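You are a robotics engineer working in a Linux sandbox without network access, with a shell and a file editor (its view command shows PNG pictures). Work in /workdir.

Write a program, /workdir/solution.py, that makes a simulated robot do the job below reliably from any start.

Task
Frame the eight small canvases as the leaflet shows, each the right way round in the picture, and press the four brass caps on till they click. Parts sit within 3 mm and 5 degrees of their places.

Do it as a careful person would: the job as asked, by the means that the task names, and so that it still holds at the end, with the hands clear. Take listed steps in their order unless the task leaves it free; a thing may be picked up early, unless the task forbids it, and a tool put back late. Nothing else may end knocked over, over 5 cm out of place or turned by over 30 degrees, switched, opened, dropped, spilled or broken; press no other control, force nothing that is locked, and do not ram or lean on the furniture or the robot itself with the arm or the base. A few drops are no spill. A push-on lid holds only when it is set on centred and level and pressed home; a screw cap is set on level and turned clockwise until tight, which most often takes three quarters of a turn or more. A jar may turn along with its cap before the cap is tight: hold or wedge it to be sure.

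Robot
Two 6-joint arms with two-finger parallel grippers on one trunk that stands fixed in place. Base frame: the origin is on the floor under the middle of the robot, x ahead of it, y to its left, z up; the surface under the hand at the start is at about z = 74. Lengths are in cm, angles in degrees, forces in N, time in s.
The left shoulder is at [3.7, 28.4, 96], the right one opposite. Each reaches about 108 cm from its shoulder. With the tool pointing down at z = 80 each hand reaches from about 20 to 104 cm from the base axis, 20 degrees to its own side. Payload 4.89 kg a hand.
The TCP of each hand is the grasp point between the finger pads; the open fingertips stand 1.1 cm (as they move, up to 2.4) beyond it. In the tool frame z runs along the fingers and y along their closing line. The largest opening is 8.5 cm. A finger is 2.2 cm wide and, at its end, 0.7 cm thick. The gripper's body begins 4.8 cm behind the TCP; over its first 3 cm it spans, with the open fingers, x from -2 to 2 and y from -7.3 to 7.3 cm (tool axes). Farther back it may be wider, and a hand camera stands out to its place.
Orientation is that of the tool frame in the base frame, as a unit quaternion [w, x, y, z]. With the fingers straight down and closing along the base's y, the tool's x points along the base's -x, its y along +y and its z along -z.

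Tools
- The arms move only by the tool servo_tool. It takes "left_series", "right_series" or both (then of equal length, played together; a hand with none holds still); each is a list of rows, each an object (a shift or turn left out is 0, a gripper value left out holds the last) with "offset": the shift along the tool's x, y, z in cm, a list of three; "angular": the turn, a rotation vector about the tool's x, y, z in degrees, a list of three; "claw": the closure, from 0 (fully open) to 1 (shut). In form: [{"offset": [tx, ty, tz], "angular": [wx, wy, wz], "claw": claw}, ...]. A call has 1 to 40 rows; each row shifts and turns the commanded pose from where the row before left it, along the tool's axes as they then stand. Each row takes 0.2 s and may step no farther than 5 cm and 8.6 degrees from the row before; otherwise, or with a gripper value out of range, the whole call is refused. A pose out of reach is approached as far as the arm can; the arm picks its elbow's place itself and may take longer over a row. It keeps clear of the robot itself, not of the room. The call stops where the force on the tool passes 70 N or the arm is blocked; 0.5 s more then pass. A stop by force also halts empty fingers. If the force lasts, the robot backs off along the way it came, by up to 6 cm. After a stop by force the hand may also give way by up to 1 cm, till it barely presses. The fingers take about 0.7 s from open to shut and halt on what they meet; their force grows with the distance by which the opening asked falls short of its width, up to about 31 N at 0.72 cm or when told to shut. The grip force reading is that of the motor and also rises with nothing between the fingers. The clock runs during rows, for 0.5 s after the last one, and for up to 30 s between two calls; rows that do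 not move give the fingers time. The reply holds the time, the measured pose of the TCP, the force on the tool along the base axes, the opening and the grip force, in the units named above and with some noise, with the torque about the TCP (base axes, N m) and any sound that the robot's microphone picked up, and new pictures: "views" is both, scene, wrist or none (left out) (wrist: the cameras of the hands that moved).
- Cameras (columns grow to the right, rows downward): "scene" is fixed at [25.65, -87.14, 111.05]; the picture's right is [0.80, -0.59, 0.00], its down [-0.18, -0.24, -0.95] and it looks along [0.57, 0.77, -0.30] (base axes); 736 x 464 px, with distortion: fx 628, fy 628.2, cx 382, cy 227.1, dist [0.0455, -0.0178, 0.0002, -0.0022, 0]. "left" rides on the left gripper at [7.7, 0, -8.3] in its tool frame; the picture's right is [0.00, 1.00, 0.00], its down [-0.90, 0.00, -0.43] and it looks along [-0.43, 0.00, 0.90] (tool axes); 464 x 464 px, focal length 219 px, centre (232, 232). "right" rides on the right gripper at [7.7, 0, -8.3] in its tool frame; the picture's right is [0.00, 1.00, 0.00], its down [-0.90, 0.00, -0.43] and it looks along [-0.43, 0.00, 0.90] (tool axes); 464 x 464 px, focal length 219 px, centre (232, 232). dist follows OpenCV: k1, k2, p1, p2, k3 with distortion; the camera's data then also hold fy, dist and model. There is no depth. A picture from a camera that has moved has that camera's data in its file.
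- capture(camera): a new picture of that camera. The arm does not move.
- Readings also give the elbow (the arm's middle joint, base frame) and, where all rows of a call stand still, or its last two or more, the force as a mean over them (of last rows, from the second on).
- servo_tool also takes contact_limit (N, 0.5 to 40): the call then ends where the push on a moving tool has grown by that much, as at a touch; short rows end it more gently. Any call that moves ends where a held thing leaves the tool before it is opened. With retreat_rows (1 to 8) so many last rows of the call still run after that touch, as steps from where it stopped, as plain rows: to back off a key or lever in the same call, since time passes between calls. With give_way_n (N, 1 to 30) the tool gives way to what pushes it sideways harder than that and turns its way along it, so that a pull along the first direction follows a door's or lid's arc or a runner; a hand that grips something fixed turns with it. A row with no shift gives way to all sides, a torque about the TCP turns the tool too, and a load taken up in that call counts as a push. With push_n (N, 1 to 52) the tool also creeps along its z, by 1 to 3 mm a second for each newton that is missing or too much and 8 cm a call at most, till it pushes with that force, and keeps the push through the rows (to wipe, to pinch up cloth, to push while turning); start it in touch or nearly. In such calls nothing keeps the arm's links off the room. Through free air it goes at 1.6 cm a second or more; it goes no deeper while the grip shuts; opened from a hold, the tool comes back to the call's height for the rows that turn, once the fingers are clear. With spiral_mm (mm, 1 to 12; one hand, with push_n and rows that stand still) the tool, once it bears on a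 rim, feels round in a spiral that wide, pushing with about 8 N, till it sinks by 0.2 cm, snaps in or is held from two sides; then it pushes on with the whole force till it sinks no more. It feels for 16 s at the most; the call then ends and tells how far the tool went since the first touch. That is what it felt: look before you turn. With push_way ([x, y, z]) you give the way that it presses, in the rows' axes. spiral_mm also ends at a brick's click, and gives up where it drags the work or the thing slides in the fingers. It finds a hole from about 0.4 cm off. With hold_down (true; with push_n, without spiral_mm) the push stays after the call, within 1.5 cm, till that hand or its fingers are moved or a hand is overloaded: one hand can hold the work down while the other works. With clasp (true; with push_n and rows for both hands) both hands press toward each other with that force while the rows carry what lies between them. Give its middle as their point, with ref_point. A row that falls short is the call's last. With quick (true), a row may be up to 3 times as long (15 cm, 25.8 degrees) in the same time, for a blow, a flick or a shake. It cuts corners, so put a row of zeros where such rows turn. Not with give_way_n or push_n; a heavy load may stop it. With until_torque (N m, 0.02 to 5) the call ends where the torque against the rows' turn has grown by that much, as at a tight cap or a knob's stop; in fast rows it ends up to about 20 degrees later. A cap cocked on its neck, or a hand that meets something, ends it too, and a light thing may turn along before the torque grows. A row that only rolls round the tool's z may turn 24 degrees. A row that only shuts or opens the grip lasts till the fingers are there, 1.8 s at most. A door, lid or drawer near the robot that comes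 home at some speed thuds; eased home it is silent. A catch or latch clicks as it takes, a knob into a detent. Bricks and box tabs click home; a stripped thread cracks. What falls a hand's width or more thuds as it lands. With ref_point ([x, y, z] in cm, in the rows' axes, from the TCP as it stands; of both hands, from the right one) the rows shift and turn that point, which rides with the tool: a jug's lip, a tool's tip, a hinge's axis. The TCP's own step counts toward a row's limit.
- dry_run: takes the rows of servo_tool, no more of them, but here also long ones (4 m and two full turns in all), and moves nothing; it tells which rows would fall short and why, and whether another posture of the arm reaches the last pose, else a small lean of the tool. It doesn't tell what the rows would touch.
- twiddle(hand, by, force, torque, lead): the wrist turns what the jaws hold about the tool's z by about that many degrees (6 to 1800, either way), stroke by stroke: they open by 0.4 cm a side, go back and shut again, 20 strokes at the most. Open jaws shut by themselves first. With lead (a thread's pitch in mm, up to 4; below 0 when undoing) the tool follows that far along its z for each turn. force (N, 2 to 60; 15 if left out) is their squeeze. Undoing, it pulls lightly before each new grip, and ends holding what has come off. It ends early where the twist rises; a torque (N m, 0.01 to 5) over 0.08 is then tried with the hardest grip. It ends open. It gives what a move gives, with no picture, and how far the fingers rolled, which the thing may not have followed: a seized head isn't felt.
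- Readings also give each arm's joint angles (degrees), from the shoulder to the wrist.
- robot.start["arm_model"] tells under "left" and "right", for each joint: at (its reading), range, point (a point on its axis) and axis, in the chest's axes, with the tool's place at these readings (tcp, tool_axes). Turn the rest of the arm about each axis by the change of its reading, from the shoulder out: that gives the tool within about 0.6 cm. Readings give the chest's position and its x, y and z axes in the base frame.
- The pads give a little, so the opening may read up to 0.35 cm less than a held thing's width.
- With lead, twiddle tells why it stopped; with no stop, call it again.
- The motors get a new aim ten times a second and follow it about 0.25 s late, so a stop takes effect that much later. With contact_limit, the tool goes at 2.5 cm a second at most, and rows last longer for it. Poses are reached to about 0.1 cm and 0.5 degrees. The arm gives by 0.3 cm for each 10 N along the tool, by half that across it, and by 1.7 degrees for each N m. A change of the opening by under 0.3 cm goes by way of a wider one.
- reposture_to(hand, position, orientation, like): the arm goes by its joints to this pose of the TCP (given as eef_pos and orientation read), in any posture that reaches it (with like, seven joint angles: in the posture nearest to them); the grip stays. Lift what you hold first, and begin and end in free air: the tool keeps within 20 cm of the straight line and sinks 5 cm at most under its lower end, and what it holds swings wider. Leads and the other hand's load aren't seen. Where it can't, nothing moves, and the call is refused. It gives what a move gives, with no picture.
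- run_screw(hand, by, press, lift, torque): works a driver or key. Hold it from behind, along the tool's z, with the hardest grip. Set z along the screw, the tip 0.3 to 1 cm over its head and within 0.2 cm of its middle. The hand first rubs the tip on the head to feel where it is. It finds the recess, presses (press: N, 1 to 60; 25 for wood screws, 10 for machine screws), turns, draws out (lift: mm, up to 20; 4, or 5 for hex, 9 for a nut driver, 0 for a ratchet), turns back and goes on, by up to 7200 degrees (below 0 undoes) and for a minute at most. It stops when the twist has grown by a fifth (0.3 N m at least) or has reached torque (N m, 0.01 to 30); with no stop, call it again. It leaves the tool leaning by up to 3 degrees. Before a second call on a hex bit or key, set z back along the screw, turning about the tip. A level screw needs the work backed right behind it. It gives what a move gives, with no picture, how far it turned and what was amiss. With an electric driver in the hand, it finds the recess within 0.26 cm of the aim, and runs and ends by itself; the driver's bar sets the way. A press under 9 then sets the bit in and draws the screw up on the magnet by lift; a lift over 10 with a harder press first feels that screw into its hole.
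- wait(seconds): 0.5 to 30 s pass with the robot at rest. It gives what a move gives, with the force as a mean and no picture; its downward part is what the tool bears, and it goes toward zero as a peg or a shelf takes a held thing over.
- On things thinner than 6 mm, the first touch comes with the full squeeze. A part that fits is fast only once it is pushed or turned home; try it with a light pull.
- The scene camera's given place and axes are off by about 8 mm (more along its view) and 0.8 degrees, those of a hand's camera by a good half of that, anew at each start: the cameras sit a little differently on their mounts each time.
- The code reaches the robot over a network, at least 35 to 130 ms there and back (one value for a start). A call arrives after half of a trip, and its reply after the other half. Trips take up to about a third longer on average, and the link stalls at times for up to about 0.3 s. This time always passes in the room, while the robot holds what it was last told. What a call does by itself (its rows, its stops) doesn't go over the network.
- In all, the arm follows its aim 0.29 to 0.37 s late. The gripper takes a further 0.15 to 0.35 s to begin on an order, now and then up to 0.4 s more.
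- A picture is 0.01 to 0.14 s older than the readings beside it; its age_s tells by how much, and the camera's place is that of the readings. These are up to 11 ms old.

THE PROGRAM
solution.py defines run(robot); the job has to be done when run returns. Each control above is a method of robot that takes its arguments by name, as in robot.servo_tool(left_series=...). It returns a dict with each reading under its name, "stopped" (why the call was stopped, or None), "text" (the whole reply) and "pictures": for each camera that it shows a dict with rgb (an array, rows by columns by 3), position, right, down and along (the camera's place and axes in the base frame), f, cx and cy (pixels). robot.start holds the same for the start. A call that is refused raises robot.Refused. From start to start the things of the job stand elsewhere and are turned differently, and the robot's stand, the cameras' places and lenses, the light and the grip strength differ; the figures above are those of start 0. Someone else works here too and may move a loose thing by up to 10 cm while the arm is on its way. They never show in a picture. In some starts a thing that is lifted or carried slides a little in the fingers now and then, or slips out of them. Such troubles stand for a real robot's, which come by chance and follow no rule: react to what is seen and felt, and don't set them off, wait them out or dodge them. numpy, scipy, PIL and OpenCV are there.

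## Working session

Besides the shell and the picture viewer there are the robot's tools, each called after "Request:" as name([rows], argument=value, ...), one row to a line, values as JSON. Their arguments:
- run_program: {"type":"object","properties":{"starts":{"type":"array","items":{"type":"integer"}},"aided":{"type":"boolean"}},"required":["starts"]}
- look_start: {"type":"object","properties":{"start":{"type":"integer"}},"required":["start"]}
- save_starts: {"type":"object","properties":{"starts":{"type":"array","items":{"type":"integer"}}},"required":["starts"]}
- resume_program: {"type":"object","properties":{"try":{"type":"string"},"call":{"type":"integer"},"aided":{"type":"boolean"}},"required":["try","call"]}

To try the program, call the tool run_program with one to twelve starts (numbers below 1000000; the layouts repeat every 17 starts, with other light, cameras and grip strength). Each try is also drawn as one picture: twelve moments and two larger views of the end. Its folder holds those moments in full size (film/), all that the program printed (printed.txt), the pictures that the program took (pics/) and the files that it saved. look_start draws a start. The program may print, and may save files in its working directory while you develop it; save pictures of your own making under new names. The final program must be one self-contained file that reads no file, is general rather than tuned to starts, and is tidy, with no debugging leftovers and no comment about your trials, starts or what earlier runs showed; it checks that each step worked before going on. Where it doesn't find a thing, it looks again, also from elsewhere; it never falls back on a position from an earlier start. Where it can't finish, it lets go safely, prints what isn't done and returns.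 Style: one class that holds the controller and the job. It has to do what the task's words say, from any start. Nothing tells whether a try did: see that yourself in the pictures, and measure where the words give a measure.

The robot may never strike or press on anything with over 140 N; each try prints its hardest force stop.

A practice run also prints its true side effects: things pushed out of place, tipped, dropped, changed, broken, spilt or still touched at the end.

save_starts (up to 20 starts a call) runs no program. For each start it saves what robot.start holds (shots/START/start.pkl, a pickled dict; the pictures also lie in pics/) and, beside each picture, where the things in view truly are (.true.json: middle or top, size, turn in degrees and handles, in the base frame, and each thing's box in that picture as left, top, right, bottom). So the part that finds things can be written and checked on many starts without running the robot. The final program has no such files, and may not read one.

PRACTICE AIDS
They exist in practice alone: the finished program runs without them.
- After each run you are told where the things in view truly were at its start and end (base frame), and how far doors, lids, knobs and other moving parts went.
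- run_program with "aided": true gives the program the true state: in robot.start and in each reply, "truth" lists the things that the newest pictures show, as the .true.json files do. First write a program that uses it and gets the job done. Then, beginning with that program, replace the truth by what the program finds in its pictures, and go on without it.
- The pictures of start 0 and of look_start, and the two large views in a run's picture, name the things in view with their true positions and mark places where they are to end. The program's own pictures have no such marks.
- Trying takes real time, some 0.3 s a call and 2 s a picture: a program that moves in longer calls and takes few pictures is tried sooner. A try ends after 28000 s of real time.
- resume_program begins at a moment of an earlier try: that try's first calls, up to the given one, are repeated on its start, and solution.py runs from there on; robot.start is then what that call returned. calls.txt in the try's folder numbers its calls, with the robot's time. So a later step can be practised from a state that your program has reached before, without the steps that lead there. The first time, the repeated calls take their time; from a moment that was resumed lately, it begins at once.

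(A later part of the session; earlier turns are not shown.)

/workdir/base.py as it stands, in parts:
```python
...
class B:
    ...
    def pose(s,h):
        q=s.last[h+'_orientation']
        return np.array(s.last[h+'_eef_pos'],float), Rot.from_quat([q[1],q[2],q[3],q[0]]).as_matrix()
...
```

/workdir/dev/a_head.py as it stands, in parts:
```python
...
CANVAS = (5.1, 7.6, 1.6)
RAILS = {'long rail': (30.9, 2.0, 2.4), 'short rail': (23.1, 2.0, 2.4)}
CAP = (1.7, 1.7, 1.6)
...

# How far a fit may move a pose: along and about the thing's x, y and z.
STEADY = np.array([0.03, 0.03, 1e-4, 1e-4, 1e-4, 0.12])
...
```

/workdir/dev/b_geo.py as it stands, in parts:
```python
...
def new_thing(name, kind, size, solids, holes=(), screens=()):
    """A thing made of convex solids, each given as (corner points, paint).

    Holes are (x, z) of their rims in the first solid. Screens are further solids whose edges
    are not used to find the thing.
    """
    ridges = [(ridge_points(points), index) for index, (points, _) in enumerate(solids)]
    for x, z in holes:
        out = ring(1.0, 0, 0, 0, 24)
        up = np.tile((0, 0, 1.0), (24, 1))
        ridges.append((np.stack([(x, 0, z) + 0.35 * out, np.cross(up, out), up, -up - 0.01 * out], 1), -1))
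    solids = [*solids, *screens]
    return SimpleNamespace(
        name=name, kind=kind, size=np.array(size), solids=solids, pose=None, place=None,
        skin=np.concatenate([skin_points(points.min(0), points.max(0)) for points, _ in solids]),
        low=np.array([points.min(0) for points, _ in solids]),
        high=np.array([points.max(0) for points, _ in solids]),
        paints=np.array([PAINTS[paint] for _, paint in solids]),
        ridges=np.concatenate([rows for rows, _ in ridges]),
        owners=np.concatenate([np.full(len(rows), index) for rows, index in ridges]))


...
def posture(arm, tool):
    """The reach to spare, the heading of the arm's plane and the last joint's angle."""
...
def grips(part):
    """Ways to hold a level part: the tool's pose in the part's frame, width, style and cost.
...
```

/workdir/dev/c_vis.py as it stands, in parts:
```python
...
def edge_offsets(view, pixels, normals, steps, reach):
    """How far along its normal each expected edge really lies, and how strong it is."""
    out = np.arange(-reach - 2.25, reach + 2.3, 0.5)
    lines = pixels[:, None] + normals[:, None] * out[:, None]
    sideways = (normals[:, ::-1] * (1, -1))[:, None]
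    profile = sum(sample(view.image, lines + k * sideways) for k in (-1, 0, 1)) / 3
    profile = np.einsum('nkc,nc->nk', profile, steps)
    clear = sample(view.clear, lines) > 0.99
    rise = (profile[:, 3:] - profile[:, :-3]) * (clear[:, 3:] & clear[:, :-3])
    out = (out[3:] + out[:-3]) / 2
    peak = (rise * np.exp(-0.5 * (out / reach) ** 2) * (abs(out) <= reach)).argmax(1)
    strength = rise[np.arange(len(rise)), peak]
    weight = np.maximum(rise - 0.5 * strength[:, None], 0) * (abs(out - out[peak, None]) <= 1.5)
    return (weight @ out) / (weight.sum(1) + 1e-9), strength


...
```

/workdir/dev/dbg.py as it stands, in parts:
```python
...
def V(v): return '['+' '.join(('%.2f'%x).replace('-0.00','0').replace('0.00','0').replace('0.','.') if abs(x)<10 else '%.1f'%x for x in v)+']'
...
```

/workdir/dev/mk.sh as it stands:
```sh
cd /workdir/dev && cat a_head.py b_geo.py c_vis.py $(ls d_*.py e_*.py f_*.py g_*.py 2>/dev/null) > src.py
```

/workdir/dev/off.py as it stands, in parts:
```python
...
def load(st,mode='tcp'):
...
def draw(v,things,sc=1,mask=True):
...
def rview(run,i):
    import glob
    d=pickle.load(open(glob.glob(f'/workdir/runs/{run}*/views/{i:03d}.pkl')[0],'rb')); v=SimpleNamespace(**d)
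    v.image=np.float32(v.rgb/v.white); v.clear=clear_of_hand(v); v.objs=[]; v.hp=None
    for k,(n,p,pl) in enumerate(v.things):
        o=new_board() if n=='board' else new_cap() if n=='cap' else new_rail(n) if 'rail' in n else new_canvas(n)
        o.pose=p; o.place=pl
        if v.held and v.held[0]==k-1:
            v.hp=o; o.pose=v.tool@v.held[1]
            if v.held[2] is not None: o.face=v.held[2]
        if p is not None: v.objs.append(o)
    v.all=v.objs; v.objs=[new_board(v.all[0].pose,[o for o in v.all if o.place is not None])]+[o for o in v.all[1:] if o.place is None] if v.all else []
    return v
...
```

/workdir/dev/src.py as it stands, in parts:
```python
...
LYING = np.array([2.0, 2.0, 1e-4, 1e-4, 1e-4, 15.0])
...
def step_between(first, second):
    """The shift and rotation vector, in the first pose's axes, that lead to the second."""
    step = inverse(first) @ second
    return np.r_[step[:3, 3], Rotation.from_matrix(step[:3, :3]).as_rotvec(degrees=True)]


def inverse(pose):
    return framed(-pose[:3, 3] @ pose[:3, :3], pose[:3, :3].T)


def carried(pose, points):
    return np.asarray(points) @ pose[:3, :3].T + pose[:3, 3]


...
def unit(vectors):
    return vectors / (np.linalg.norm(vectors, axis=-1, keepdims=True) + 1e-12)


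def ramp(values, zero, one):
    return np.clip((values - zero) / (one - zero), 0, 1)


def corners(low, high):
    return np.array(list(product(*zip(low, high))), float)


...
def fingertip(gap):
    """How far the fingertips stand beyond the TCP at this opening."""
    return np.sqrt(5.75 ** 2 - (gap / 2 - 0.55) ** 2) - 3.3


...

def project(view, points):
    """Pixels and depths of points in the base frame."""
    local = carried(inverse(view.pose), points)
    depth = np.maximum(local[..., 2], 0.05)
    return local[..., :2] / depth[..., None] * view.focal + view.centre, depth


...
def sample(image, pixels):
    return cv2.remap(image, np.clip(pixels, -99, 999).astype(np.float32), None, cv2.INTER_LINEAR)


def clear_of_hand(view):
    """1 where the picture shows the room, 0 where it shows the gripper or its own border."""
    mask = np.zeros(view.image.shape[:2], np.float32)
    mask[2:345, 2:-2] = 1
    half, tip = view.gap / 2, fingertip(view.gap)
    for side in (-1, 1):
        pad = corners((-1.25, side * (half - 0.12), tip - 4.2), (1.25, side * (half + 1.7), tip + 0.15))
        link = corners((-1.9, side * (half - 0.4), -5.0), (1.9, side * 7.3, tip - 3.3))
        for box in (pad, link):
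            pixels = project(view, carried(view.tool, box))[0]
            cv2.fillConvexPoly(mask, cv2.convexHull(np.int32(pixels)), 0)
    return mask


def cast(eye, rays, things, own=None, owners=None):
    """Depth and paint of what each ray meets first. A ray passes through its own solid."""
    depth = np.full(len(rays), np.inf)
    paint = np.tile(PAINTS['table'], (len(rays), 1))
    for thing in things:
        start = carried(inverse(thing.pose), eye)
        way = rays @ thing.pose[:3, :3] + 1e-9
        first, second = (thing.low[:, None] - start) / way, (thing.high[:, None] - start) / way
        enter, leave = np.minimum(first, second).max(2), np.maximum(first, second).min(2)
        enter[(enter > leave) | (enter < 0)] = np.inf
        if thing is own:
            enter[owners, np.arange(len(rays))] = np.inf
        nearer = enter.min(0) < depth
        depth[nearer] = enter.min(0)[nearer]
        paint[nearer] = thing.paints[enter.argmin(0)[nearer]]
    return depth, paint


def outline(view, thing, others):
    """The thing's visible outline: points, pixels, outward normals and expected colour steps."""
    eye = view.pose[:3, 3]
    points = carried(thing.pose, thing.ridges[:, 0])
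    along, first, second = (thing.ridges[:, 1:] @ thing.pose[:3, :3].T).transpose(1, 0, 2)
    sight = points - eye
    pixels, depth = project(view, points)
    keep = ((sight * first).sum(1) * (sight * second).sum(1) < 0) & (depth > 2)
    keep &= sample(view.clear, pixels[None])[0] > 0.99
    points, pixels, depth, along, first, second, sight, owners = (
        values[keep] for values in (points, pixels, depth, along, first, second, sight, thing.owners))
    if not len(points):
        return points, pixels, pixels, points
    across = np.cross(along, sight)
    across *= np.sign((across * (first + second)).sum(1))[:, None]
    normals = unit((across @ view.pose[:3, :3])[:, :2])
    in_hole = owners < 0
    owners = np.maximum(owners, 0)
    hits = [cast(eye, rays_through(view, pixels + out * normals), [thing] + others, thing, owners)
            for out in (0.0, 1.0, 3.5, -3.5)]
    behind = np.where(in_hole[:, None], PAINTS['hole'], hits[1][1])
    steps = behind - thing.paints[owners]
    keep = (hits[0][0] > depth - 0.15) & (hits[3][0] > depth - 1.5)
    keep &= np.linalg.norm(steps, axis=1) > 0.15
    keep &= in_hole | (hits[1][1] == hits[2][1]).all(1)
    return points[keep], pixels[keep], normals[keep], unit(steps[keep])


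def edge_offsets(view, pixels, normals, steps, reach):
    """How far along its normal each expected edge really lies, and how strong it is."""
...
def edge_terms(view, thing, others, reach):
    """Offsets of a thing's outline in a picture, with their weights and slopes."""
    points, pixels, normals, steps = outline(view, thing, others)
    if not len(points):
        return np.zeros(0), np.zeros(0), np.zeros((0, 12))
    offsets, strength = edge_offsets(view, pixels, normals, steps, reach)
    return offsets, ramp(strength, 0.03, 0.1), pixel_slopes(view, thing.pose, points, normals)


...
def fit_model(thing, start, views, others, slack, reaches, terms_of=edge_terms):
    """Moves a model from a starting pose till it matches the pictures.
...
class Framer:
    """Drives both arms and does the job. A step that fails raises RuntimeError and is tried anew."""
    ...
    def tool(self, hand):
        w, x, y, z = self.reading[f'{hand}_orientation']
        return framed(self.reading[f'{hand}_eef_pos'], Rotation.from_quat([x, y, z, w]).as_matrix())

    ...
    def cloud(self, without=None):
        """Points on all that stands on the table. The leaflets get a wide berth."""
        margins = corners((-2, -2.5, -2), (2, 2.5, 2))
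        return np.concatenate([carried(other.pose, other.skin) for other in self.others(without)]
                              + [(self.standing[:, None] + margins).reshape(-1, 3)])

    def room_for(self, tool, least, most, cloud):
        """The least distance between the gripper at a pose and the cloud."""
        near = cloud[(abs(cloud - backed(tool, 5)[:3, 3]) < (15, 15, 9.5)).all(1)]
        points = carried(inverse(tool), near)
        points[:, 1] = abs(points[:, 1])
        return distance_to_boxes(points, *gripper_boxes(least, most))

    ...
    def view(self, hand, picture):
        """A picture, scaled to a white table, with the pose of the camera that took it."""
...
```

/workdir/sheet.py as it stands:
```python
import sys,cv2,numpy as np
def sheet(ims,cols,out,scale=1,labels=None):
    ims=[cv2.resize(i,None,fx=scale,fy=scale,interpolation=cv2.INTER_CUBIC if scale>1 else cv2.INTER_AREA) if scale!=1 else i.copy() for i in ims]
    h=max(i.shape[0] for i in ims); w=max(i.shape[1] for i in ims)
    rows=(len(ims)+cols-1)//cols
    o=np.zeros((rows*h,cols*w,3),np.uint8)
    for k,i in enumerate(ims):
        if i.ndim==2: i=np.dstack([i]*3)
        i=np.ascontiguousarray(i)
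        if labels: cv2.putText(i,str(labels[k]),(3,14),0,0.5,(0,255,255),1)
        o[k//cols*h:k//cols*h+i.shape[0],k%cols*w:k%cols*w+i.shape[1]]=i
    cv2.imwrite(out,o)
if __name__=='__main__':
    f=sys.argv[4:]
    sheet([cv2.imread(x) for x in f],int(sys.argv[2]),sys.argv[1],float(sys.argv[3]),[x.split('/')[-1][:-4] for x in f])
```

```bash
cd /workdir/runs; sed -n '/===== long/,$p' 012_start3/log.txt | cut -c1-200 | head -12; echo; sed -n '/===== long/,$p' 012_start5/log.txt | cut -c1-200 | head -60; echo; sed -n '/===== blue/,$p' 012_start10/log.txt | cut -c1-200 | head -24
```

```text
 430 #178 ===== long rail
 430 #178 plan long rail (79.65 -14.32 74.00 y-1.01 t0.0) right (0, 0, 16) place None spot (84.00 -33.00 74.00 y0.00 t0.0) 2.2s
 438 #180     fit  long rail v77 sup 0.50 n 122 d [.02 .05 0 0 0 .11]
 440 #181 SEARCH long rail (79.65 -14.32 74.00 y-1.01 t0.0) TRUE [79.6, -14.3] z74.0 y-1.0 t0
 444 #183     fit  long rail v79 sup 0.72 n 260 d [-.48 .05 0 0 0 -1.00]
 444 #183 found long rail (79.67 -14.27 74.00 y-1.00 t0.0) TRUE [79.6, -14.3] z74.0 y-1.0 t0
 444 #183 plan long rail (79.67 -14.27 74.00 y-1.00 t0.0) right (0, 0, 16) place None spot (84.00 -33.00 74.00 y0.00 t0.0) 2.4s
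 449 #184     fit  long rail v80 sup 0.54 n 121 d [0 .01 0 0 0 .13]
 450 #185 SEARCH long rail (79.67 -14.27 74.00 y-1.00 t0.0) TRUE [79.6, -14.3] z74.0 y-1.0 t0
 454 #187     fit  long rail v82 sup 0.74 n 254 d [-.49 -.03 0 0 0 -1.03]
 454 #187 found long rail (79.67 -14.30 74.00 y-1.03 t0.0) TRUE [79.6, -14.3] z74.0 y-1.0 t0
 454 #187 plan long rail (79.67 -14.30 74.00 y-1.03 t0.0) right (0, 0, 16) place None spot (84.00 -33.00 74.00 y0.00 t0.0) 2.5s

 490 #211 ===== long rail
 490 #211 plan long rail (84.60 -52.56 74.00 y6.18 t0.0) right (0, 0, 0) place (0.00 -10.55 1.06 y0.00 t0.0) spot None 0.5s
 504 #217   servo  err [0 0 0 0 0 0] F [.10 .29 .26] T [-.01 -.02 .03] gap 1.98
 512 #220     fit  long rail v94 sup 0.75 n 66 d [0 -.01 .03 .11 -.62 -.01]
 516 #223   servo c1.2 left 0.52 err [.02 .03 -.52 .22 .37 -.01] F [.50 -.90 -1.00] T [.02 .10 -.06] gap 1.98 TOUCH
 517 #224     fit  long rail v95 sup 0.71 n 66 d [0 -.01 .02 .11 -.08 0]
 521 #226   servo c1.2 left 0.26 err [0 .03 -.26 -.15 .11 .03] F [-.20 -1.40 -1.50] T [.03 .10 -.02] gap 1.98 TOUCH
 522 #227     fit  long rail v96 sup 0.72 n 66 d [0 -.01 -.02 .09 .10 .02]
 526 #229   servo c1.2 left -0.00 err [.04 -.06 0 -.23 -.48 .04] F [.60 0 -1.30] T [-.02 .05 .04] gap 1.98
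 530 #230   servo c5 left 0.50 err [-.06 0 -.50 -.24 -.59 .04] F [-.80 .50 1.50] T [-.04 -.04 .07] gap 1.98 TOUCH
 530 #230 let go (0.12 -10.59 1.11 y-0.04 t0.6)
 535 #233 released long rail (81.21 -14.62 75.11 y-13.44 t0.6) TRUE [81.2, -14.6] z75.1 y166.0 t0 board (83.55 -4.30 74.00 y-13.40 t0.0)
 535 #233     fit brush long rail v97 sup 0.98 n 148 d [.11 -.05 .06 .08 .07 .10]
 535 #233 ===== long rail
 535 #233 plan long rail (83.83 -26.67 74.00 y174.84 t0.0) right (0, 6, 0) place (0.00 10.55 1.06 y0.00 t0.0) spot None 0.2s
 544 #238   servo  err [0 0 0 0 0 0] F [-.18 .02 .16] T [.03 .03 .02] gap 1.98
 549 #241     fit  long rail v100 sup 0.89 n 76 d [-.01 .02 -.35 -.11 -1.61 .02]
 554 #243   servo c1.2 left 0.06 err [.02 -.06 -.07 -.03 .20 .09] F [.50 -.20 -.20] T [.03 .07 -.01] gap 1.98
 558 #244   servo c5 left 0.34 err [-.07 -.05 -.34 -.01 .42 .09] F [1.90 1.40 1.00] T [.11 .28 .05] gap 1.98 TOUCH
 558 #244 let go (0.00 10.49 0.86 y179.91 t0.4)
 563 #247 released long rail (86.06 5.93 74.86 y166.42 t0.4) TRUE [85.9, 5.9] z75.1 y-13.0 t0 board (83.61 -4.27 74.00 y-13.49 t0.0)
 563 #247     fit brush long rail v101 sup 0.91 n 179 d [.02 .07 .11 -.10 -.72 -.22]
 563 #247 ===== short rail
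 563 #247 plan short rail (76.06 -43.63 74.00 y-1.13 t0.0) right (0, 0, 0) place (-14.45 0.00 1.06 y90.00 t0.0) spot None 0.4s
 574 #252   servo  err [0 0 0 0 0 0] F [.02 .07 -.05] T [-.01 -.13 -.03] gap 2.0
 579 #255     fit  short rail v104 sup 0.79 n 69 d [-.04 0 -.26 .03 1.24 .29]
 583 #257   servo c1.2 left 0.13 err [0 -.11 -.13 -.08 -.13 .12] F [-.30 .10 -.70] T [.01 .05 -.02] gap 2.0 TOUCH
 585 #258     fit  short rail v105 sup 0.78 n 70 d [0 -.01 0 .04 -.10 .21]
 590 #262   servo c1.2 left 0.40 err [-.11 -.04 -.39 .05 .16 .14] F [-1.50 -.20 .10] T [0 -.04 .01] gap 2.0 TOUCH
 592 #263     fit  short rail v106 sup 0.78 n 69 d [0 -.01 0 .03 .04 .18]
 602 #271   servo c1.2 left 0.32 err [-.09 -.01 -.31 .12 .11 -.20] F [0 .20 .20] T [0 0 -.03] gap 2.0 TOUCH
 604 #272     fit  short rail v107 sup 0.78 n 70 d [.01 -.01 .04 .04 -.28 .16]
 614 #280   servo c1.2 left 0.37 err [-.04 .01 -.37 .14 -.01 -.17] F [-.30 -.50 -.40] T [-.07 .01 -.01] gap 2.0 TOUCH
 615 #281     fit  short rail v108 sup 0.77 n 70 d [0 -.01 -.01 .04 .07 .13]
 626 #289   servo c1.2 left 0.28 err [-.06 -.08 -.28 .05 -.02 .22] F [1.70 -.90 -1.50] T [.03 -.03 .06] gap 2.0 TOUCH
 627 #290     fit  short rail v109 sup 0.77 n 69 d [-.01 0 -.06 .03 .58 .16]
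 632 #293   servo c1.2 left 0.00 err [.01 -.01 0 -.01 .08 .14] F [-.70 .50 -.10] T [-.04 -.02 .01] gap 2.0
 635 #294   servo c5 left 0.86 err [-.05 .06 -.86 -.26 -.71 .08] F [.50 .80 .70] T [.17 -.09 .05] gap 2.0 TOUCH
 636 #295     fit  short rail v110 sup 0.77 n 70 d [.02 -.01 .10 0 -1.65 .09]
 641 #298   servo c1.2 left 0.20 err [.06 -.04 -.20 .07 .55 .11] F [.10 1.00 .30] T [-.07 -.04 .08] gap 2.0 TOUCH
 643 #299     fit  short rail v111 sup 0.77 n 70 d [0 -.01 .03 .01 -.24 .09]
 646 #301   servo c1.2 left 0.36 err [-.04 -.03 -.36 -.02 -.50 .03] F [.10 .20 -.90] T [0 -.04 .03] gap 2.0 TOUCH
 648 #302     fit  short rail v112 sup 0.75 n 69 d [0 -.01 -.03 0 .33 .11]
 658 #310   servo c1.2 left 0.38 err [.03 .02 -.38 -.04 -.33 -.03] F [0 -.50 -.70] T [.01 .01 -.02] gap 2.0 TOUCH
 659 #311     fit  short rail v113 sup 0.77 n 69 d [0 -.01 .01 .01 -.14 .09]
 665 #315   servo c1.2 left 0.33 err [.01 -.09 -.33 -.03 .27 .06] F [.60 .20 .70] T [-.13 .03 .04] gap 2.0 TOUCH
 665 #315 RECOVER RuntimeError('it would not go home')
 665 #315 Traceback (most recent call last):
  File "/workdir/dev/src.py", line 1244, in mount_part
    place = self.fit(plan.place)
  File "/workdir/dev/src.py", line 1196, in fit
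    raise RuntimeError('it would not go home')
RuntimeError: it would not go home

During handling of the above exception, another exception occurred:

Traceback (most recent call last):
  File "/workdir/dev/dbg.py", line 64, in run
    else: d.work()
          ~~~~~~^^

 326 #144 ===== blue
 326 #144 plan blue (87.03 56.17 74.00 y-145.47 t0.0) left (90, 0, 0) place (-9.60 4.45 1.06 y0.00 t0.0) spot None 0.5s
 330 #145     fit  blue v72 sup 0.74 n 140 d [.05 .04 0 0 0 .04]
 332 #146     fit  blue v73 sup 0.70 n 140 d [.03 .01 0 0 0 -.10]
 337 #149   servo  err [0 0 0 0 0 0] F [.18 -.09 .04] T [0 0 0] gap 5.13
 343 #152     fit  board v74 sup 0.48 n 194 d [0 -.03 0 0 0 -.03]
 343 #152     fit  board v74 sup 0.48 n 194 d [0 -.03 0 0 0 -.04]
 345 #153 SEARCH board (77.79 5.43 74.00 y-88.25 t0.0) TRUE [77.8, 5.4] z74.0 y92.0 t0
 349 #155     fit  board v75 sup 0.93 n 908 d [.02 .01 0 0 0 1.76]
 349 #155 found board (77.79 5.42 74.00 y-88.24 t0.0) TRUE [77.8, 5.4] z74.0 y92.0 t0
 353 #158     fit  board v77 sup 0.48 n 193 d [-.05 -.03 0 0 0 0]
 353 #158     fit  board v77 sup 0.47 n 193 d [-.06 -.03 0 0 0 0]
 355 #159 SEARCH board (77.79 5.42 74.00 y-88.24 t0.0) TRUE [77.8, 5.4] z74.0 y92.0 t0
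 359 #161 found board (77.78 5.42 74.00 y-88.25 t0.0) TRUE [77.8, 5.4] z74.0 y92.0 t0
 364 #164     fit  board v80 sup 0.58 n 194 d [-.01 0 0 0 0 -.01]
 364 #164     fit  board v80 sup 0.58 n 194 d [-.02 0 0 0 0 -.01]
 365 #165 SEARCH board (77.78 5.42 74.00 y-88.25 t0.0) TRUE [77.8, 5.4] z74.0 y92.0 t0
 369 #167 found board (77.78 5.41 74.00 y-88.24 t0.0) TRUE [77.8, 5.4] z74.0 y92.0 t0
 374 #170     fit  board v83 sup 0.49 n 197 d [-.03 -.01 0 0 0 -.02]
 374 #170     fit  board v83 sup 0.49 n 197 d [-.03 -.01 0 0 0 -.03]
 376 #171 SEARCH board (77.78 5.41 74.00 y-88.24 t0.0) TRUE [77.8, 5.4] z74.0 y92.0 t0
 380 #173 found board (77.76 5.40 74.00 y-88.25 t0.0) TRUE [77.8, 5.4] z74.0 y92.0 t0
 384 #176     fit  board v86 sup 0.72 n 194 d [-.03 0 0 0 0 .04]
 388 #178   servo c4 left 0.21 err [-.03 .07 -.21 .01 -.34 -.05] F [1.40 .20 .70] T [0 -.04 0] gap 5.1 TOUCH
```

```bash
cd /workdir/dev; cat > show.py <<'E'
from off import *
ims=[];lab=[]
sc=int(sys.argv[1])
for a in sys.argv[2:]:
    run,ids=a.split(':')
    for i in ids.split(','):
        v=rview(run,int(i)); ims.append(draw(v,v.objs,sc,False)[:370*sc]); lab.append(run+':'+i)
sheet(ims,min(len(ims),4//sc),'/workdir/v/a.png',1,lab)
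E
sed -i "s|runs/{run}\*/views|runs/{run if '_' in run else run+'*'}/views|; s|glob.glob(f'/workdir/runs/{run if '_' in run else run+'\*'}/views/{i:03d}.pkl')|glob.glob('/workdir/runs/%s/views/%03d.pkl'%(run.replace('s','_start') if 's' in run else run+'*',i))|" off.py; grep -n glob off.py; python3 show.py 2 012s0:64,70 012s5:104 012s10:74
```

```text
54:    import glob
55:    d=pickle.load(open(glob.glob('/workdir/runs/%s/views/%03d.pkl'%(run.replace('s','_start') if 's' in run else run+'*',i))[0],'rb')); v=SimpleNamespace(**d)
```

View /workdir/v/a.png

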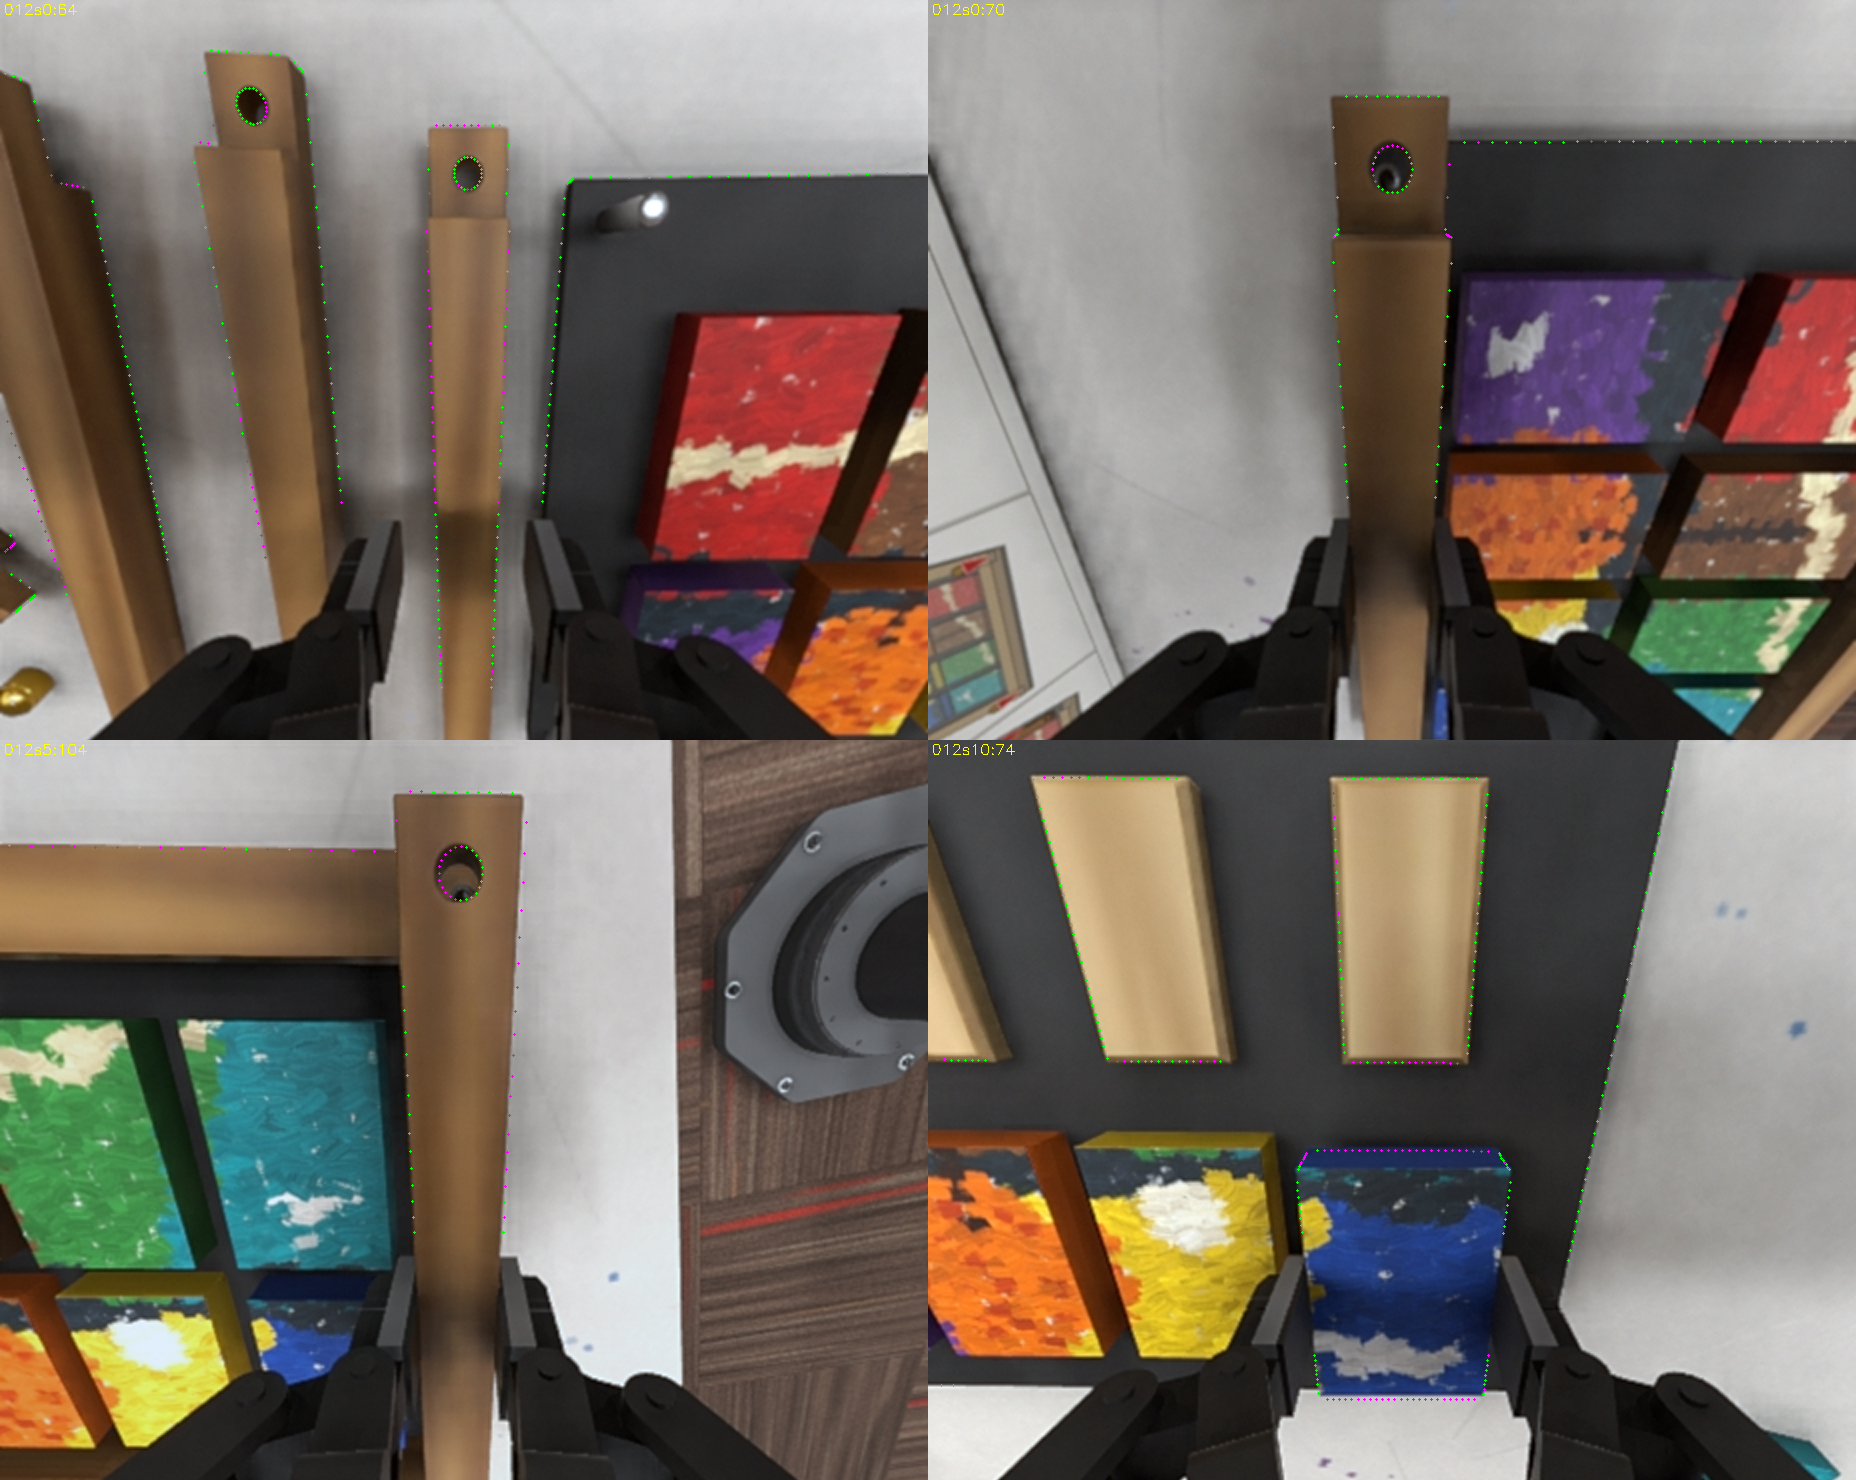

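```bash
cd /workdir/dev; python3 - <<'E'
from off import *
ims=[]
for r,i in (('012s0',70),('012s0',64),('012s10',74),('012s0',0)):
    v=rview(r,i); im=np.uint8(np.clip(v.image,0,1)**.5*255)[...,::-1].copy(); im=cv2.resize(im,None,fx=2,fy=2)
    c,_=cv2.findContours(cv2.resize(np.uint8(v.clear),None,fx=2,fy=2),cv2.RETR_LIST,cv2.CHAIN_APPROX_NONE); cv2.drawContours(im,c,-1,(0,0,255),1)
    for y in range(250,464,25): cv2.putText(im,str(y),(0,2*y),0,.4,(0,255,0),1)
    ims.append(im[460:])
sheet(ims,2,'/workdir/v/a.png')
E
```

```text
(no output)
```

View /workdir/v/a.png

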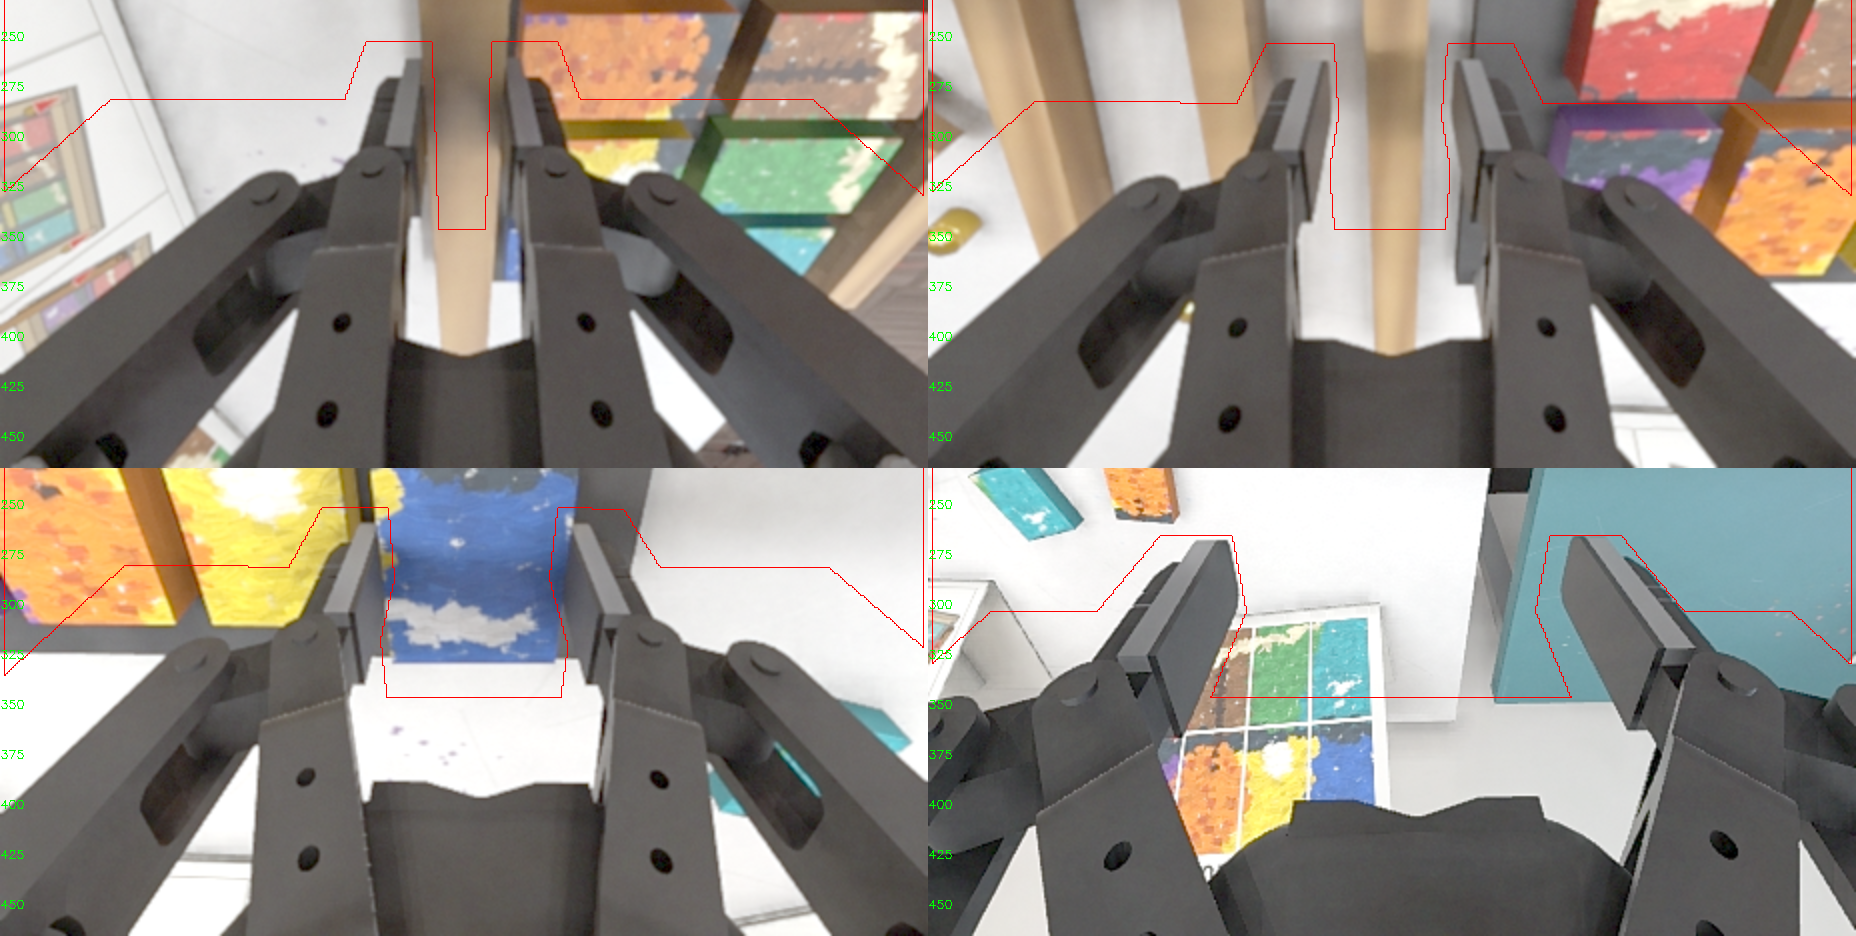

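```bash
cd /workdir/dev; cp src.py src_old.py; python3 - <<'E'
s=open('c_vis.py').read()
a=s.index('    mask[2:345'); b=s.index('def cast')
s=s[:a]+'''    mask[2:385, 2:-2] = 1
    half, tip = view.gap / 2, fingertip(view.gap)
    pad = corners((-1.2, half - 0.04, tip - 4.2), (1.2, half + 1.6, tip + 0.15))
    links = np.r_[corners((-1.7, half, tip - 4.3), (1.7, 7.3, tip - 4.1)),
                  corners((-1.7, min(half, 0.45 + half / 2), -5.0), (1.7, 7.3, -4.8))]
    for points, side in product((pad, links), (-1, 1)):
        pixels = project(view, carried(view.tool, points * (1, side, 1)))[0]
        cv2.fillConvexPoly(mask, cv2.convexHull(np.int32(pixels.round())), 0)
    return mask


'''+s[b:]
s=s.replace('''    keep &= np.linalg.norm(steps, axis=1) > 0.15
    keep &= in_hole | (hits[1][1] == hits[2][1]).all(1)
    return points[keep], pixels[keep], normals[keep], unit(steps[keep])''','''    keep &= np.linalg.norm(steps, axis=1) > 0.15
    keep &= in_hole | (hits[1][1] == hits[2][1]).all(1)
    keep &= (sample(view.clear, np.array([pixels - 3 * normals, pixels + 3 * normals])) > 0.99).all(0)
    steps -= np.where(in_hole, 0.0, SHADING)[:, None] * steps.mean(1, keepdims=True)
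    return points[keep], pixels[keep], normals[keep], unit(steps[keep])''')
s=s.replace("ramp(strength, 0.03, 0.1)","ramp(strength, 0.015, 0.05)")
s=s.replace("def project(view","SHADING = 0.88\n\n\ndef project(view")
open('c_vis.py','w').write(s)
E
sh mk.sh; cat > t_edge.py <<'E'
from off import *
import src,src_old,glob
res={}
for run in ('012s0','012s1','012s3','012s5','012s10'):
    n=len(glob.glob('/workdir/runs/%s/views/*'%run.replace('s','_start')))
    for i in range(24,min(n,112),2):
        v=rview(run,i); vo=SimpleNamespace(**vars(v)); vo.clear=src_old.clear_of_hand(vo)
        c=carried(v.tool,(0,0,6))
        near=[t for t in v.objs if t is not v.hp and t.pose[2,3]<74.01 and np.linalg.norm(t.pose[:2,3]-c[:2])<(18 if t.kind=='board' else 12)]
        for t in near:
            o=[x for x in v.objs if x is not t]; row=[]
            for mod,vv,sh in((src_old,vo,0),(src,v,.6),(src,v,.8),(src,v,.9)):
                src.SHADING=sh; f=mod.fit_model(t,t.pose,[vv],o,LYING/8,(4,3,2,2)); d=step_between(t.pose,f.pose); row.append((f.support,np.hypot(*d[:2]),abs(d[5]),f.seen))
            if row[0][3]>40 and max(r[0] for r in row)>.5: res.setdefault(t.name,[]).append(row)
for k,r in res.items():
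    r=np.array(r); print(k,len(r),'sup p5',np.percentile(r[...,0],5,0).round(2),'p25',np.percentile(r[...,0],25,0).round(2),'xy50',np.median(r[...,1],0).round(3),'yaw50',np.median(r[...,2],0).round(2))
E
time python3 t_edge.py
```

```text
board 79 sup p5 [0.5  0.58 0.65 0.81] p25 [0.95 0.96 0.97 0.99] xy50 [0.03  0.029 0.029 0.028] yaw50 [0.04 0.04 0.03 0.04]
purple 5 sup p5 [0.88 0.91 0.88 0.77] p25 [0.91 0.93 0.91 0.85] xy50 [0.027 0.028 0.029 0.026] yaw50 [0.11 0.09 0.14 0.13]
yellow 8 sup p5 [0.59 0.45 0.36 0.33] p25 [0.72 0.5  0.43 0.42] xy50 [0.034 0.041 0.044 0.046] yaw50 [0.19 0.21 0.21 0.26]
red 19 sup p5 [0.59 0.44 0.42 0.43] p25 [0.83 0.66 0.61 0.46] xy50 [0.033 0.033 0.033 0.043] yaw50 [0.11 0.16 0.24 0.28]
long rail 33 sup p5 [0.5  0.63 0.72 0.86] p25 [0.51 0.7  0.87 0.93] xy50 [0.045 0.046 0.046 0.042] yaw50 [0.09 0.1  0.09 0.1 ]
orange 8 sup p5 [0.9  0.74 0.57 0.4 ] p25 [0.96 0.93 0.78 0.67] xy50 [0.027 0.028 0.022 0.026] yaw50 [0.16 0.14 0.21 0.3 ]
teal 8 sup p5 [0.69 0.65 0.6  0.42] p25 [0.9  0.9  0.84 0.51] xy50 [0.043 0.039 0.038 0.039] yaw50 [0.11 0.12 0.15 0.18]
blue 14 sup p5 [0.56 0.58 0.55 0.47] p25 [0.58 0.59 0.58 0.57] xy50 [0.049 0.045 0.044 0.044] yaw50 [0.09 0.09 0.11 0.11]
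brown 11 sup p5 [0.68 0.65 0.62 0.61] p25 [0.85 0.85 0.85 0.85] xy50 [0.036 0.036 0.035 0.034] yaw50 [0.1  0.13 0.14 0.14]
green 11 sup p5 [0.7  0.68 0.51 0.46] p25 [0.86 0.83 0.7  0.53] xy50 [0.032 0.032 0.033 0.035] yaw50 [0.15 0.15 0.16 0.16]
short rail 24 sup p5 [0.51 0.61 0.84 0.84] p25 [0.76 0.79 0.91 0.91] xy50 [0.044 0.05  0.039 0.04 ] yaw50 [0.13 0.15 0.04 0.03]
real	3m1.991s
user	3m0.353s
sys	0m0.318s
```

```bash
cd /workdir/dev; python3 - <<'E'
s=open('c_vis.py').read()
s=s.replace("SHADING = 0.88\n\n\n","")
s=s.replace('''    steps -= np.where(in_hole, 0.0, SHADING)[:, None] * steps.mean(1, keepdims=True)
    return points[keep], pixels[keep], normals[keep], unit(steps[keep])''','''    shade = (~in_hole * steps.mean(1))[:, None]
    steps = np.stack([steps - share * shade for share in SHADE_IGNORED[thing.kind]], 1)
    return points[keep], pixels[keep], normals[keep], unit(steps[keep])''')
s=s.replace('''    profile = np.einsum('nkc,nc->nk', profile, steps)
    clear = sample(view.clear, lines) > 0.99
    rise = (profile[:, 3:] - profile[:, :-3]) * (clear[:, 3:] & clear[:, :-3])''','''    clear = sample(view.clear, lines) > 0.99
    rise = np.einsum('nkc,nsc->nks', profile[:, 3:] - profile[:, :-3], steps).max(2)
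    rise *= clear[:, 3:] & clear[:, :-3]''')
open('c_vis.py','w').write(s)
s=open('a_head.py').read()
s=s.replace("# How far a fit","""# Edges are told by their change of hue more than of brightness, which shadows upset.
SHADE_IGNORED = {'board': [0.9], 'rail': [0.9], 'canvas': [0.0, 0.9], 'cap': [0.0, 0.9]}

# How far a fit""")
open('a_head.py','w').write(s)
E
sh mk.sh; cat > t_rail.py <<'E'
from off import *
from dbg import V
ims=[]
for run,ids in (('012s0',(65,66)),('012s0',(70,71)),('012s1',(79,81,83,84)),('012s5',(94,95,96)),('012s5',(100,)),('012s5',(104,105,107,109,110,112))):
    seat=rview(run,ids[0]).held[1]
    for i in ids:
        v=rview(run,i); t=v.hp; st=v.tool@seat; o=[x for x in v.objs if x is not t]; out=[]
        for sl in ([.5,.1,1e-3,1e-3,1e-3,.6],[.5,.1,.6,1e-3,6,.6]):
            f=fit_model(t,st,[v],o,np.array(sl),(6,4,3,2,2)); out+=[V(step_between(st,f.pose)),round(f.support,2),f.seen]
        b=v.objs[0]; t.pose=f.pose; g=fit_model(b,b.pose,[v],v.objs[1:],2*STEADY,(5,4,3,2,2))
        print(run,i,*out,'| B',V(step_between(b.pose,g.pose)[[0,1,5]]),round(g.support,2),g.seen,V(g.spread[[0,1,5]]))
    ims.append(draw(v,v.objs,2,False)[:800,232:696])
sheet(ims,4,'/workdir/v/a.png')
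E
python3 t_rail.py
```

```text
012s0 65 [-.01 -.01 0 0 0 -.04] 0.77 85 [-.03 -.01 -.12 0 .10 -.06] 0.77 85 | B [.03 0 .02] 1.0 32 [.01 .06 .12]
012s0 66 [-.01 -.01 0 0 0 -.05] 0.8 85 [-.03 -.01 -.11 0 .05 -.05] 0.81 85 | B [.01 0 .01] 1.0 33 [.01 .05 .12]
012s0 70 [-.01 .04 0 0 0 .23] 0.72 105 [-.01 .04 -.10 0 .45 .23] 0.77 105 | B [.04 0 -.05] 1.0 31 [.01 .06 .12]
012s0 71 [-.01 .04 0 0 0 .22] 0.74 105 [-.02 .03 -.19 0 .96 .17] 0.93 106 | B [0 0 -.01] 1.0 30 [.01 .06 .13]
012s1 79 [.05 0 0 0 0 .14] 0.82 82 [.04 0 -.07 0 .22 .14] 0.82 82 | B [.05 -.01 .14] 1.0 33 [.01 .05 .13]
012s1 81 [.05 .01 0 0 0 .18] 0.83 82 [.04 .01 -.07 0 .23 .17] 0.83 82 | B [0 -.01 .03] 1.0 34 [.01 .06 .13]
012s1 83 [.05 .01 0 0 0 .17] 0.78 82 [.04 .01 -.06 0 .15 .17] 0.78 82 | B [-.02 -.01 .01] 1.0 33 [.01 .05 .12]
012s1 84 [.05 .01 0 0 0 .19] 0.79 82 [.04 .01 -.05 0 .13 .18] 0.79 82 | B [.01 0 -.02] 1.0 31 [.01 .06 .13]
012s5 94 [.03 0 0 0 0 .02] 0.82 84 [0 0 -.05 0 -.15 .01] 0.82 84 | B [.01 0 .04] 1.0 33 [.01 .06 .12]
012s5 95 [.02 0 0 0 0 .02] 0.83 84 [0 0 -.05 0 -.14 .02] 0.82 84 | B [-.01 -.01 .05] 1.0 34 [.01 .06 .12]
012s5 96 [.02 0 0 0 0 .04] 0.8 84 [0 0 -.05 0 -.15 .03] 0.76 84 | B [0 -.01 .01] 1.0 34 [.01 .06 .12]
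012s5 100 [-.04 .02 0 0 0 .07] 0.68 99 [-.03 .02 -.08 0 -.19 .08] 0.69 103 | B [.03 0 .02] 1.0 29 [.01 .06 .14]
012s5 104 [.02 -.03 0 0 0 .19] 0.81 81 [-.02 -.01 -.18 0 .68 .23] 0.82 82 | B [0 -.03 .04] 1.0 18 [.06 .02 .14]
012s5 105 [.02 -.03 0 0 0 .14] 0.81 82 [-.02 -.01 -.19 0 .71 .20] 0.8 81 | B [0 .01 -.04] 1.0 21 [.06 .02 .14]
012s5 107 [.02 -.03 0 0 0 .09] 0.81 83 [-.02 -.02 -.16 0 .46 .12] 0.81 83 | B [0 -.03 .03] 1.0 20 [.06 .02 .14]
012s5 109 [.02 -.03 0 0 0 .06] 0.79 81 [-.03 -.01 -.21 0 .93 .13] 0.79 82 | B [0 -.01 .01] 1.0 19 [.06 .02 .14]
012s5 110 [.05 -.02 0 0 0 .15] 0.64 82 [0 -.01 -.14 0 -.52 .09] 0.79 82 | B [0 .02 -.03] 1.0 21 [.06 .02 .14]
012s5 112 [.05 -.03 0 0 0 .13] 0.65 79 [-.01 -.01 -.17 0 -.27 .10] 0.77 80 | B [0 -.01 .05] 1.0 19 [.06 .02 .14]
```

```bash
cd /workdir/dev; cat > t_hole.py <<'E'
from off import *
for run,ids in (('012s0',(64,65,69,70)),('012s1',(78,79)),('012s5',(93,94,99,100,103,104))):
    for i in ids:
        v=rview(run,i); c=carried(v.tool,(0,0,3)); t=v.hp or min([o for o in v.objs if o.kind=='rail'],key=lambda o:abs(carried(inverse(o.pose),c)[1])); o=[x for x in v.objs if x is not t]
        t.pose=fit_model(t,t.pose,[v],o,np.array([.5,.1,1e-3,1e-3,1e-3,.6]),(4,3,2,2)).pose
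        P,px,n,st=outline(v,t,o); off,s=edge_offsets(v,px,n,st,3); L=carried(inverse(t.pose),P); d=project(v,P)[1]; cm=off*d/v.focal
        hole=np.hypot(abs(L[:,0])-(t.size[0]/2-1),L[:,1])<.4; end=(abs(L[:,0])>t.size[0]/2-.01); side=~hole&~end
        g=lambda m:'%d:%.3f±%.3f'%(m.sum(),np.median(cm[m]) if m.any() else 0,np.std(cm[m]) if m.any() else 0)
        print(run,i,t.name,'held' if v.hp else '    ','hole',g(hole),'end',g(end),'side+',g(side&(L[:,1]>0)),'side-',g(side&(L[:,1]<0)),'far',g(side&(px[:,1]>300)))
E
python3 t_hole.py
```

```text
012s0 64 long rail      hole 24:-0.033±0.025 end 10:-0.001±0.004 side+ 51:-0.007±0.017 side- 51:-0.020±0.028 far 44:-0.022±0.012
012s0 65 long rail held hole 24:-0.036±0.056 end 10:0.001±0.002 side+ 26:-0.011±0.007 side- 25:-0.011±0.006 far 19:-0.012±0.006
012s0 69 long rail      hole 24:-0.033±0.017 end 10:0.006±0.006 side+ 62:-0.023±0.016 side- 62:-0.021±0.015 far 54:-0.026±0.008
012s0 70 long rail held hole 24:-0.032±0.037 end 10:0.002±0.002 side+ 35:-0.008±0.023 side- 36:-0.006±0.023 far 29:0.002±0.024
012s1 78 long rail      hole 24:-0.033±0.012 end 10:0.002±0.003 side+ 50:-0.008±0.013 side- 50:-0.018±0.022 far 44:-0.021±0.008
012s1 79 long rail held hole 24:-0.045±0.019 end 10:0.002±0.004 side+ 23:-0.006±0.007 side- 25:-0.006±0.006 far 16:-0.008±0.006
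012s5 93 long rail      hole 24:-0.022±0.021 end 10:0.002±0.005 side+ 50:-0.013±0.013 side- 50:-0.012±0.011 far 44:-0.016±0.009
012s5 94 long rail held hole 24:-0.034±0.057 end 10:0.001±0.003 side+ 24:-0.008±0.006 side- 26:-0.008±0.007 far 18:-0.006±0.006
012s5 99 long rail      hole 24:-0.036±0.018 end 10:0.007±0.004 side+ 62:-0.014±0.016 side- 62:-0.016±0.014 far 54:-0.019±0.010
012s5 100 long rail held hole 24:-0.042±0.024 end 10:0.000±0.003 side+ 31:-0.010±0.018 side- 34:-0.008±0.018 far 23:-0.007±0.014
012s5 103 short rail      hole 48:-0.035±0.052 end 20:-0.059±0.056 side+ 60:-0.017±0.011 side- 60:-0.017±0.012 far 48:-0.024±0.008
012s5 104 short rail held hole 24:-0.035±0.024 end 10:0.000±0.003 side+ 30:-0.005±0.005 side- 17:-0.026±0.005 far 12:-0.008±0.010
```

```bash
cd /workdir/dev; sed -i "s/(30.9, 2.0, 2.4), 'short rail': (23.1, 2.0, 2.4)/(30.9, 1.98, 2.4), 'short rail': (23.1, 1.98, 2.4)/" a_head.py; sed -i "s/(x, 0, z) + 0.35 \* out/(x, 0, z) + 0.385 * out/" b_geo.py; sh mk.sh; ls ../runs/012_start1/*.pkl; ls ../shots | head -30 | tr '\n' ' '; python3 - <<'E'
from off import *
from dbg import P
import glob
f=sorted(glob.glob('/workdir/runs/012_start1/state_*'),key=lambda f:int(f.split('_')[-1][:-4]))[-1]
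F=Framer.__new__(Framer); vars(F).update(pickle.load(open(f,'rb')))
p=F.parts[9]; print(P(p.pose), P(F.board.pose)); cloud=F.cloud(p)
for g in grips(p):
    if g.style[1] in(0,-12,12) and not g.rolled:
        t=p.pose@g.tool; print(g.style,P(t),np.round(posture(F.arms['right'],t),1),round(F.room_for(t,g.width,g.opening,cloud),2))
print(F.standing[F.standing[:,0]<98].round(1))
E
```

```text
../runs/012_start1/state_111.pkl
../runs/012_start1/state_125.pkl
../runs/012_start1/state_158.pkl
../runs/012_start1/state_173.pkl
../runs/012_start1/state_187.pkl
../runs/012_start1/state_223.pkl
../runs/012_start1/state_34.pkl
../runs/012_start1/state_48.pkl
../runs/012_start1/state_70.pkl
../runs/012_start1/state_91.pkl
../runs/012_start1/stock.pkl
0 1 10 11 12 13 14 15 16 2 3 4 5 6 7 8 9 None (78.97 -3.90 74.00 y-171.67 t0.0)Traceback (most recent call last):
  File "<stdin>", line 9, in <module>
ValueError: matmul: Input operand 0 does not have enough dimensions (has 0, gufunc core with signature (n?,k),(k,m?)->(n?,m?) requires 1)
```

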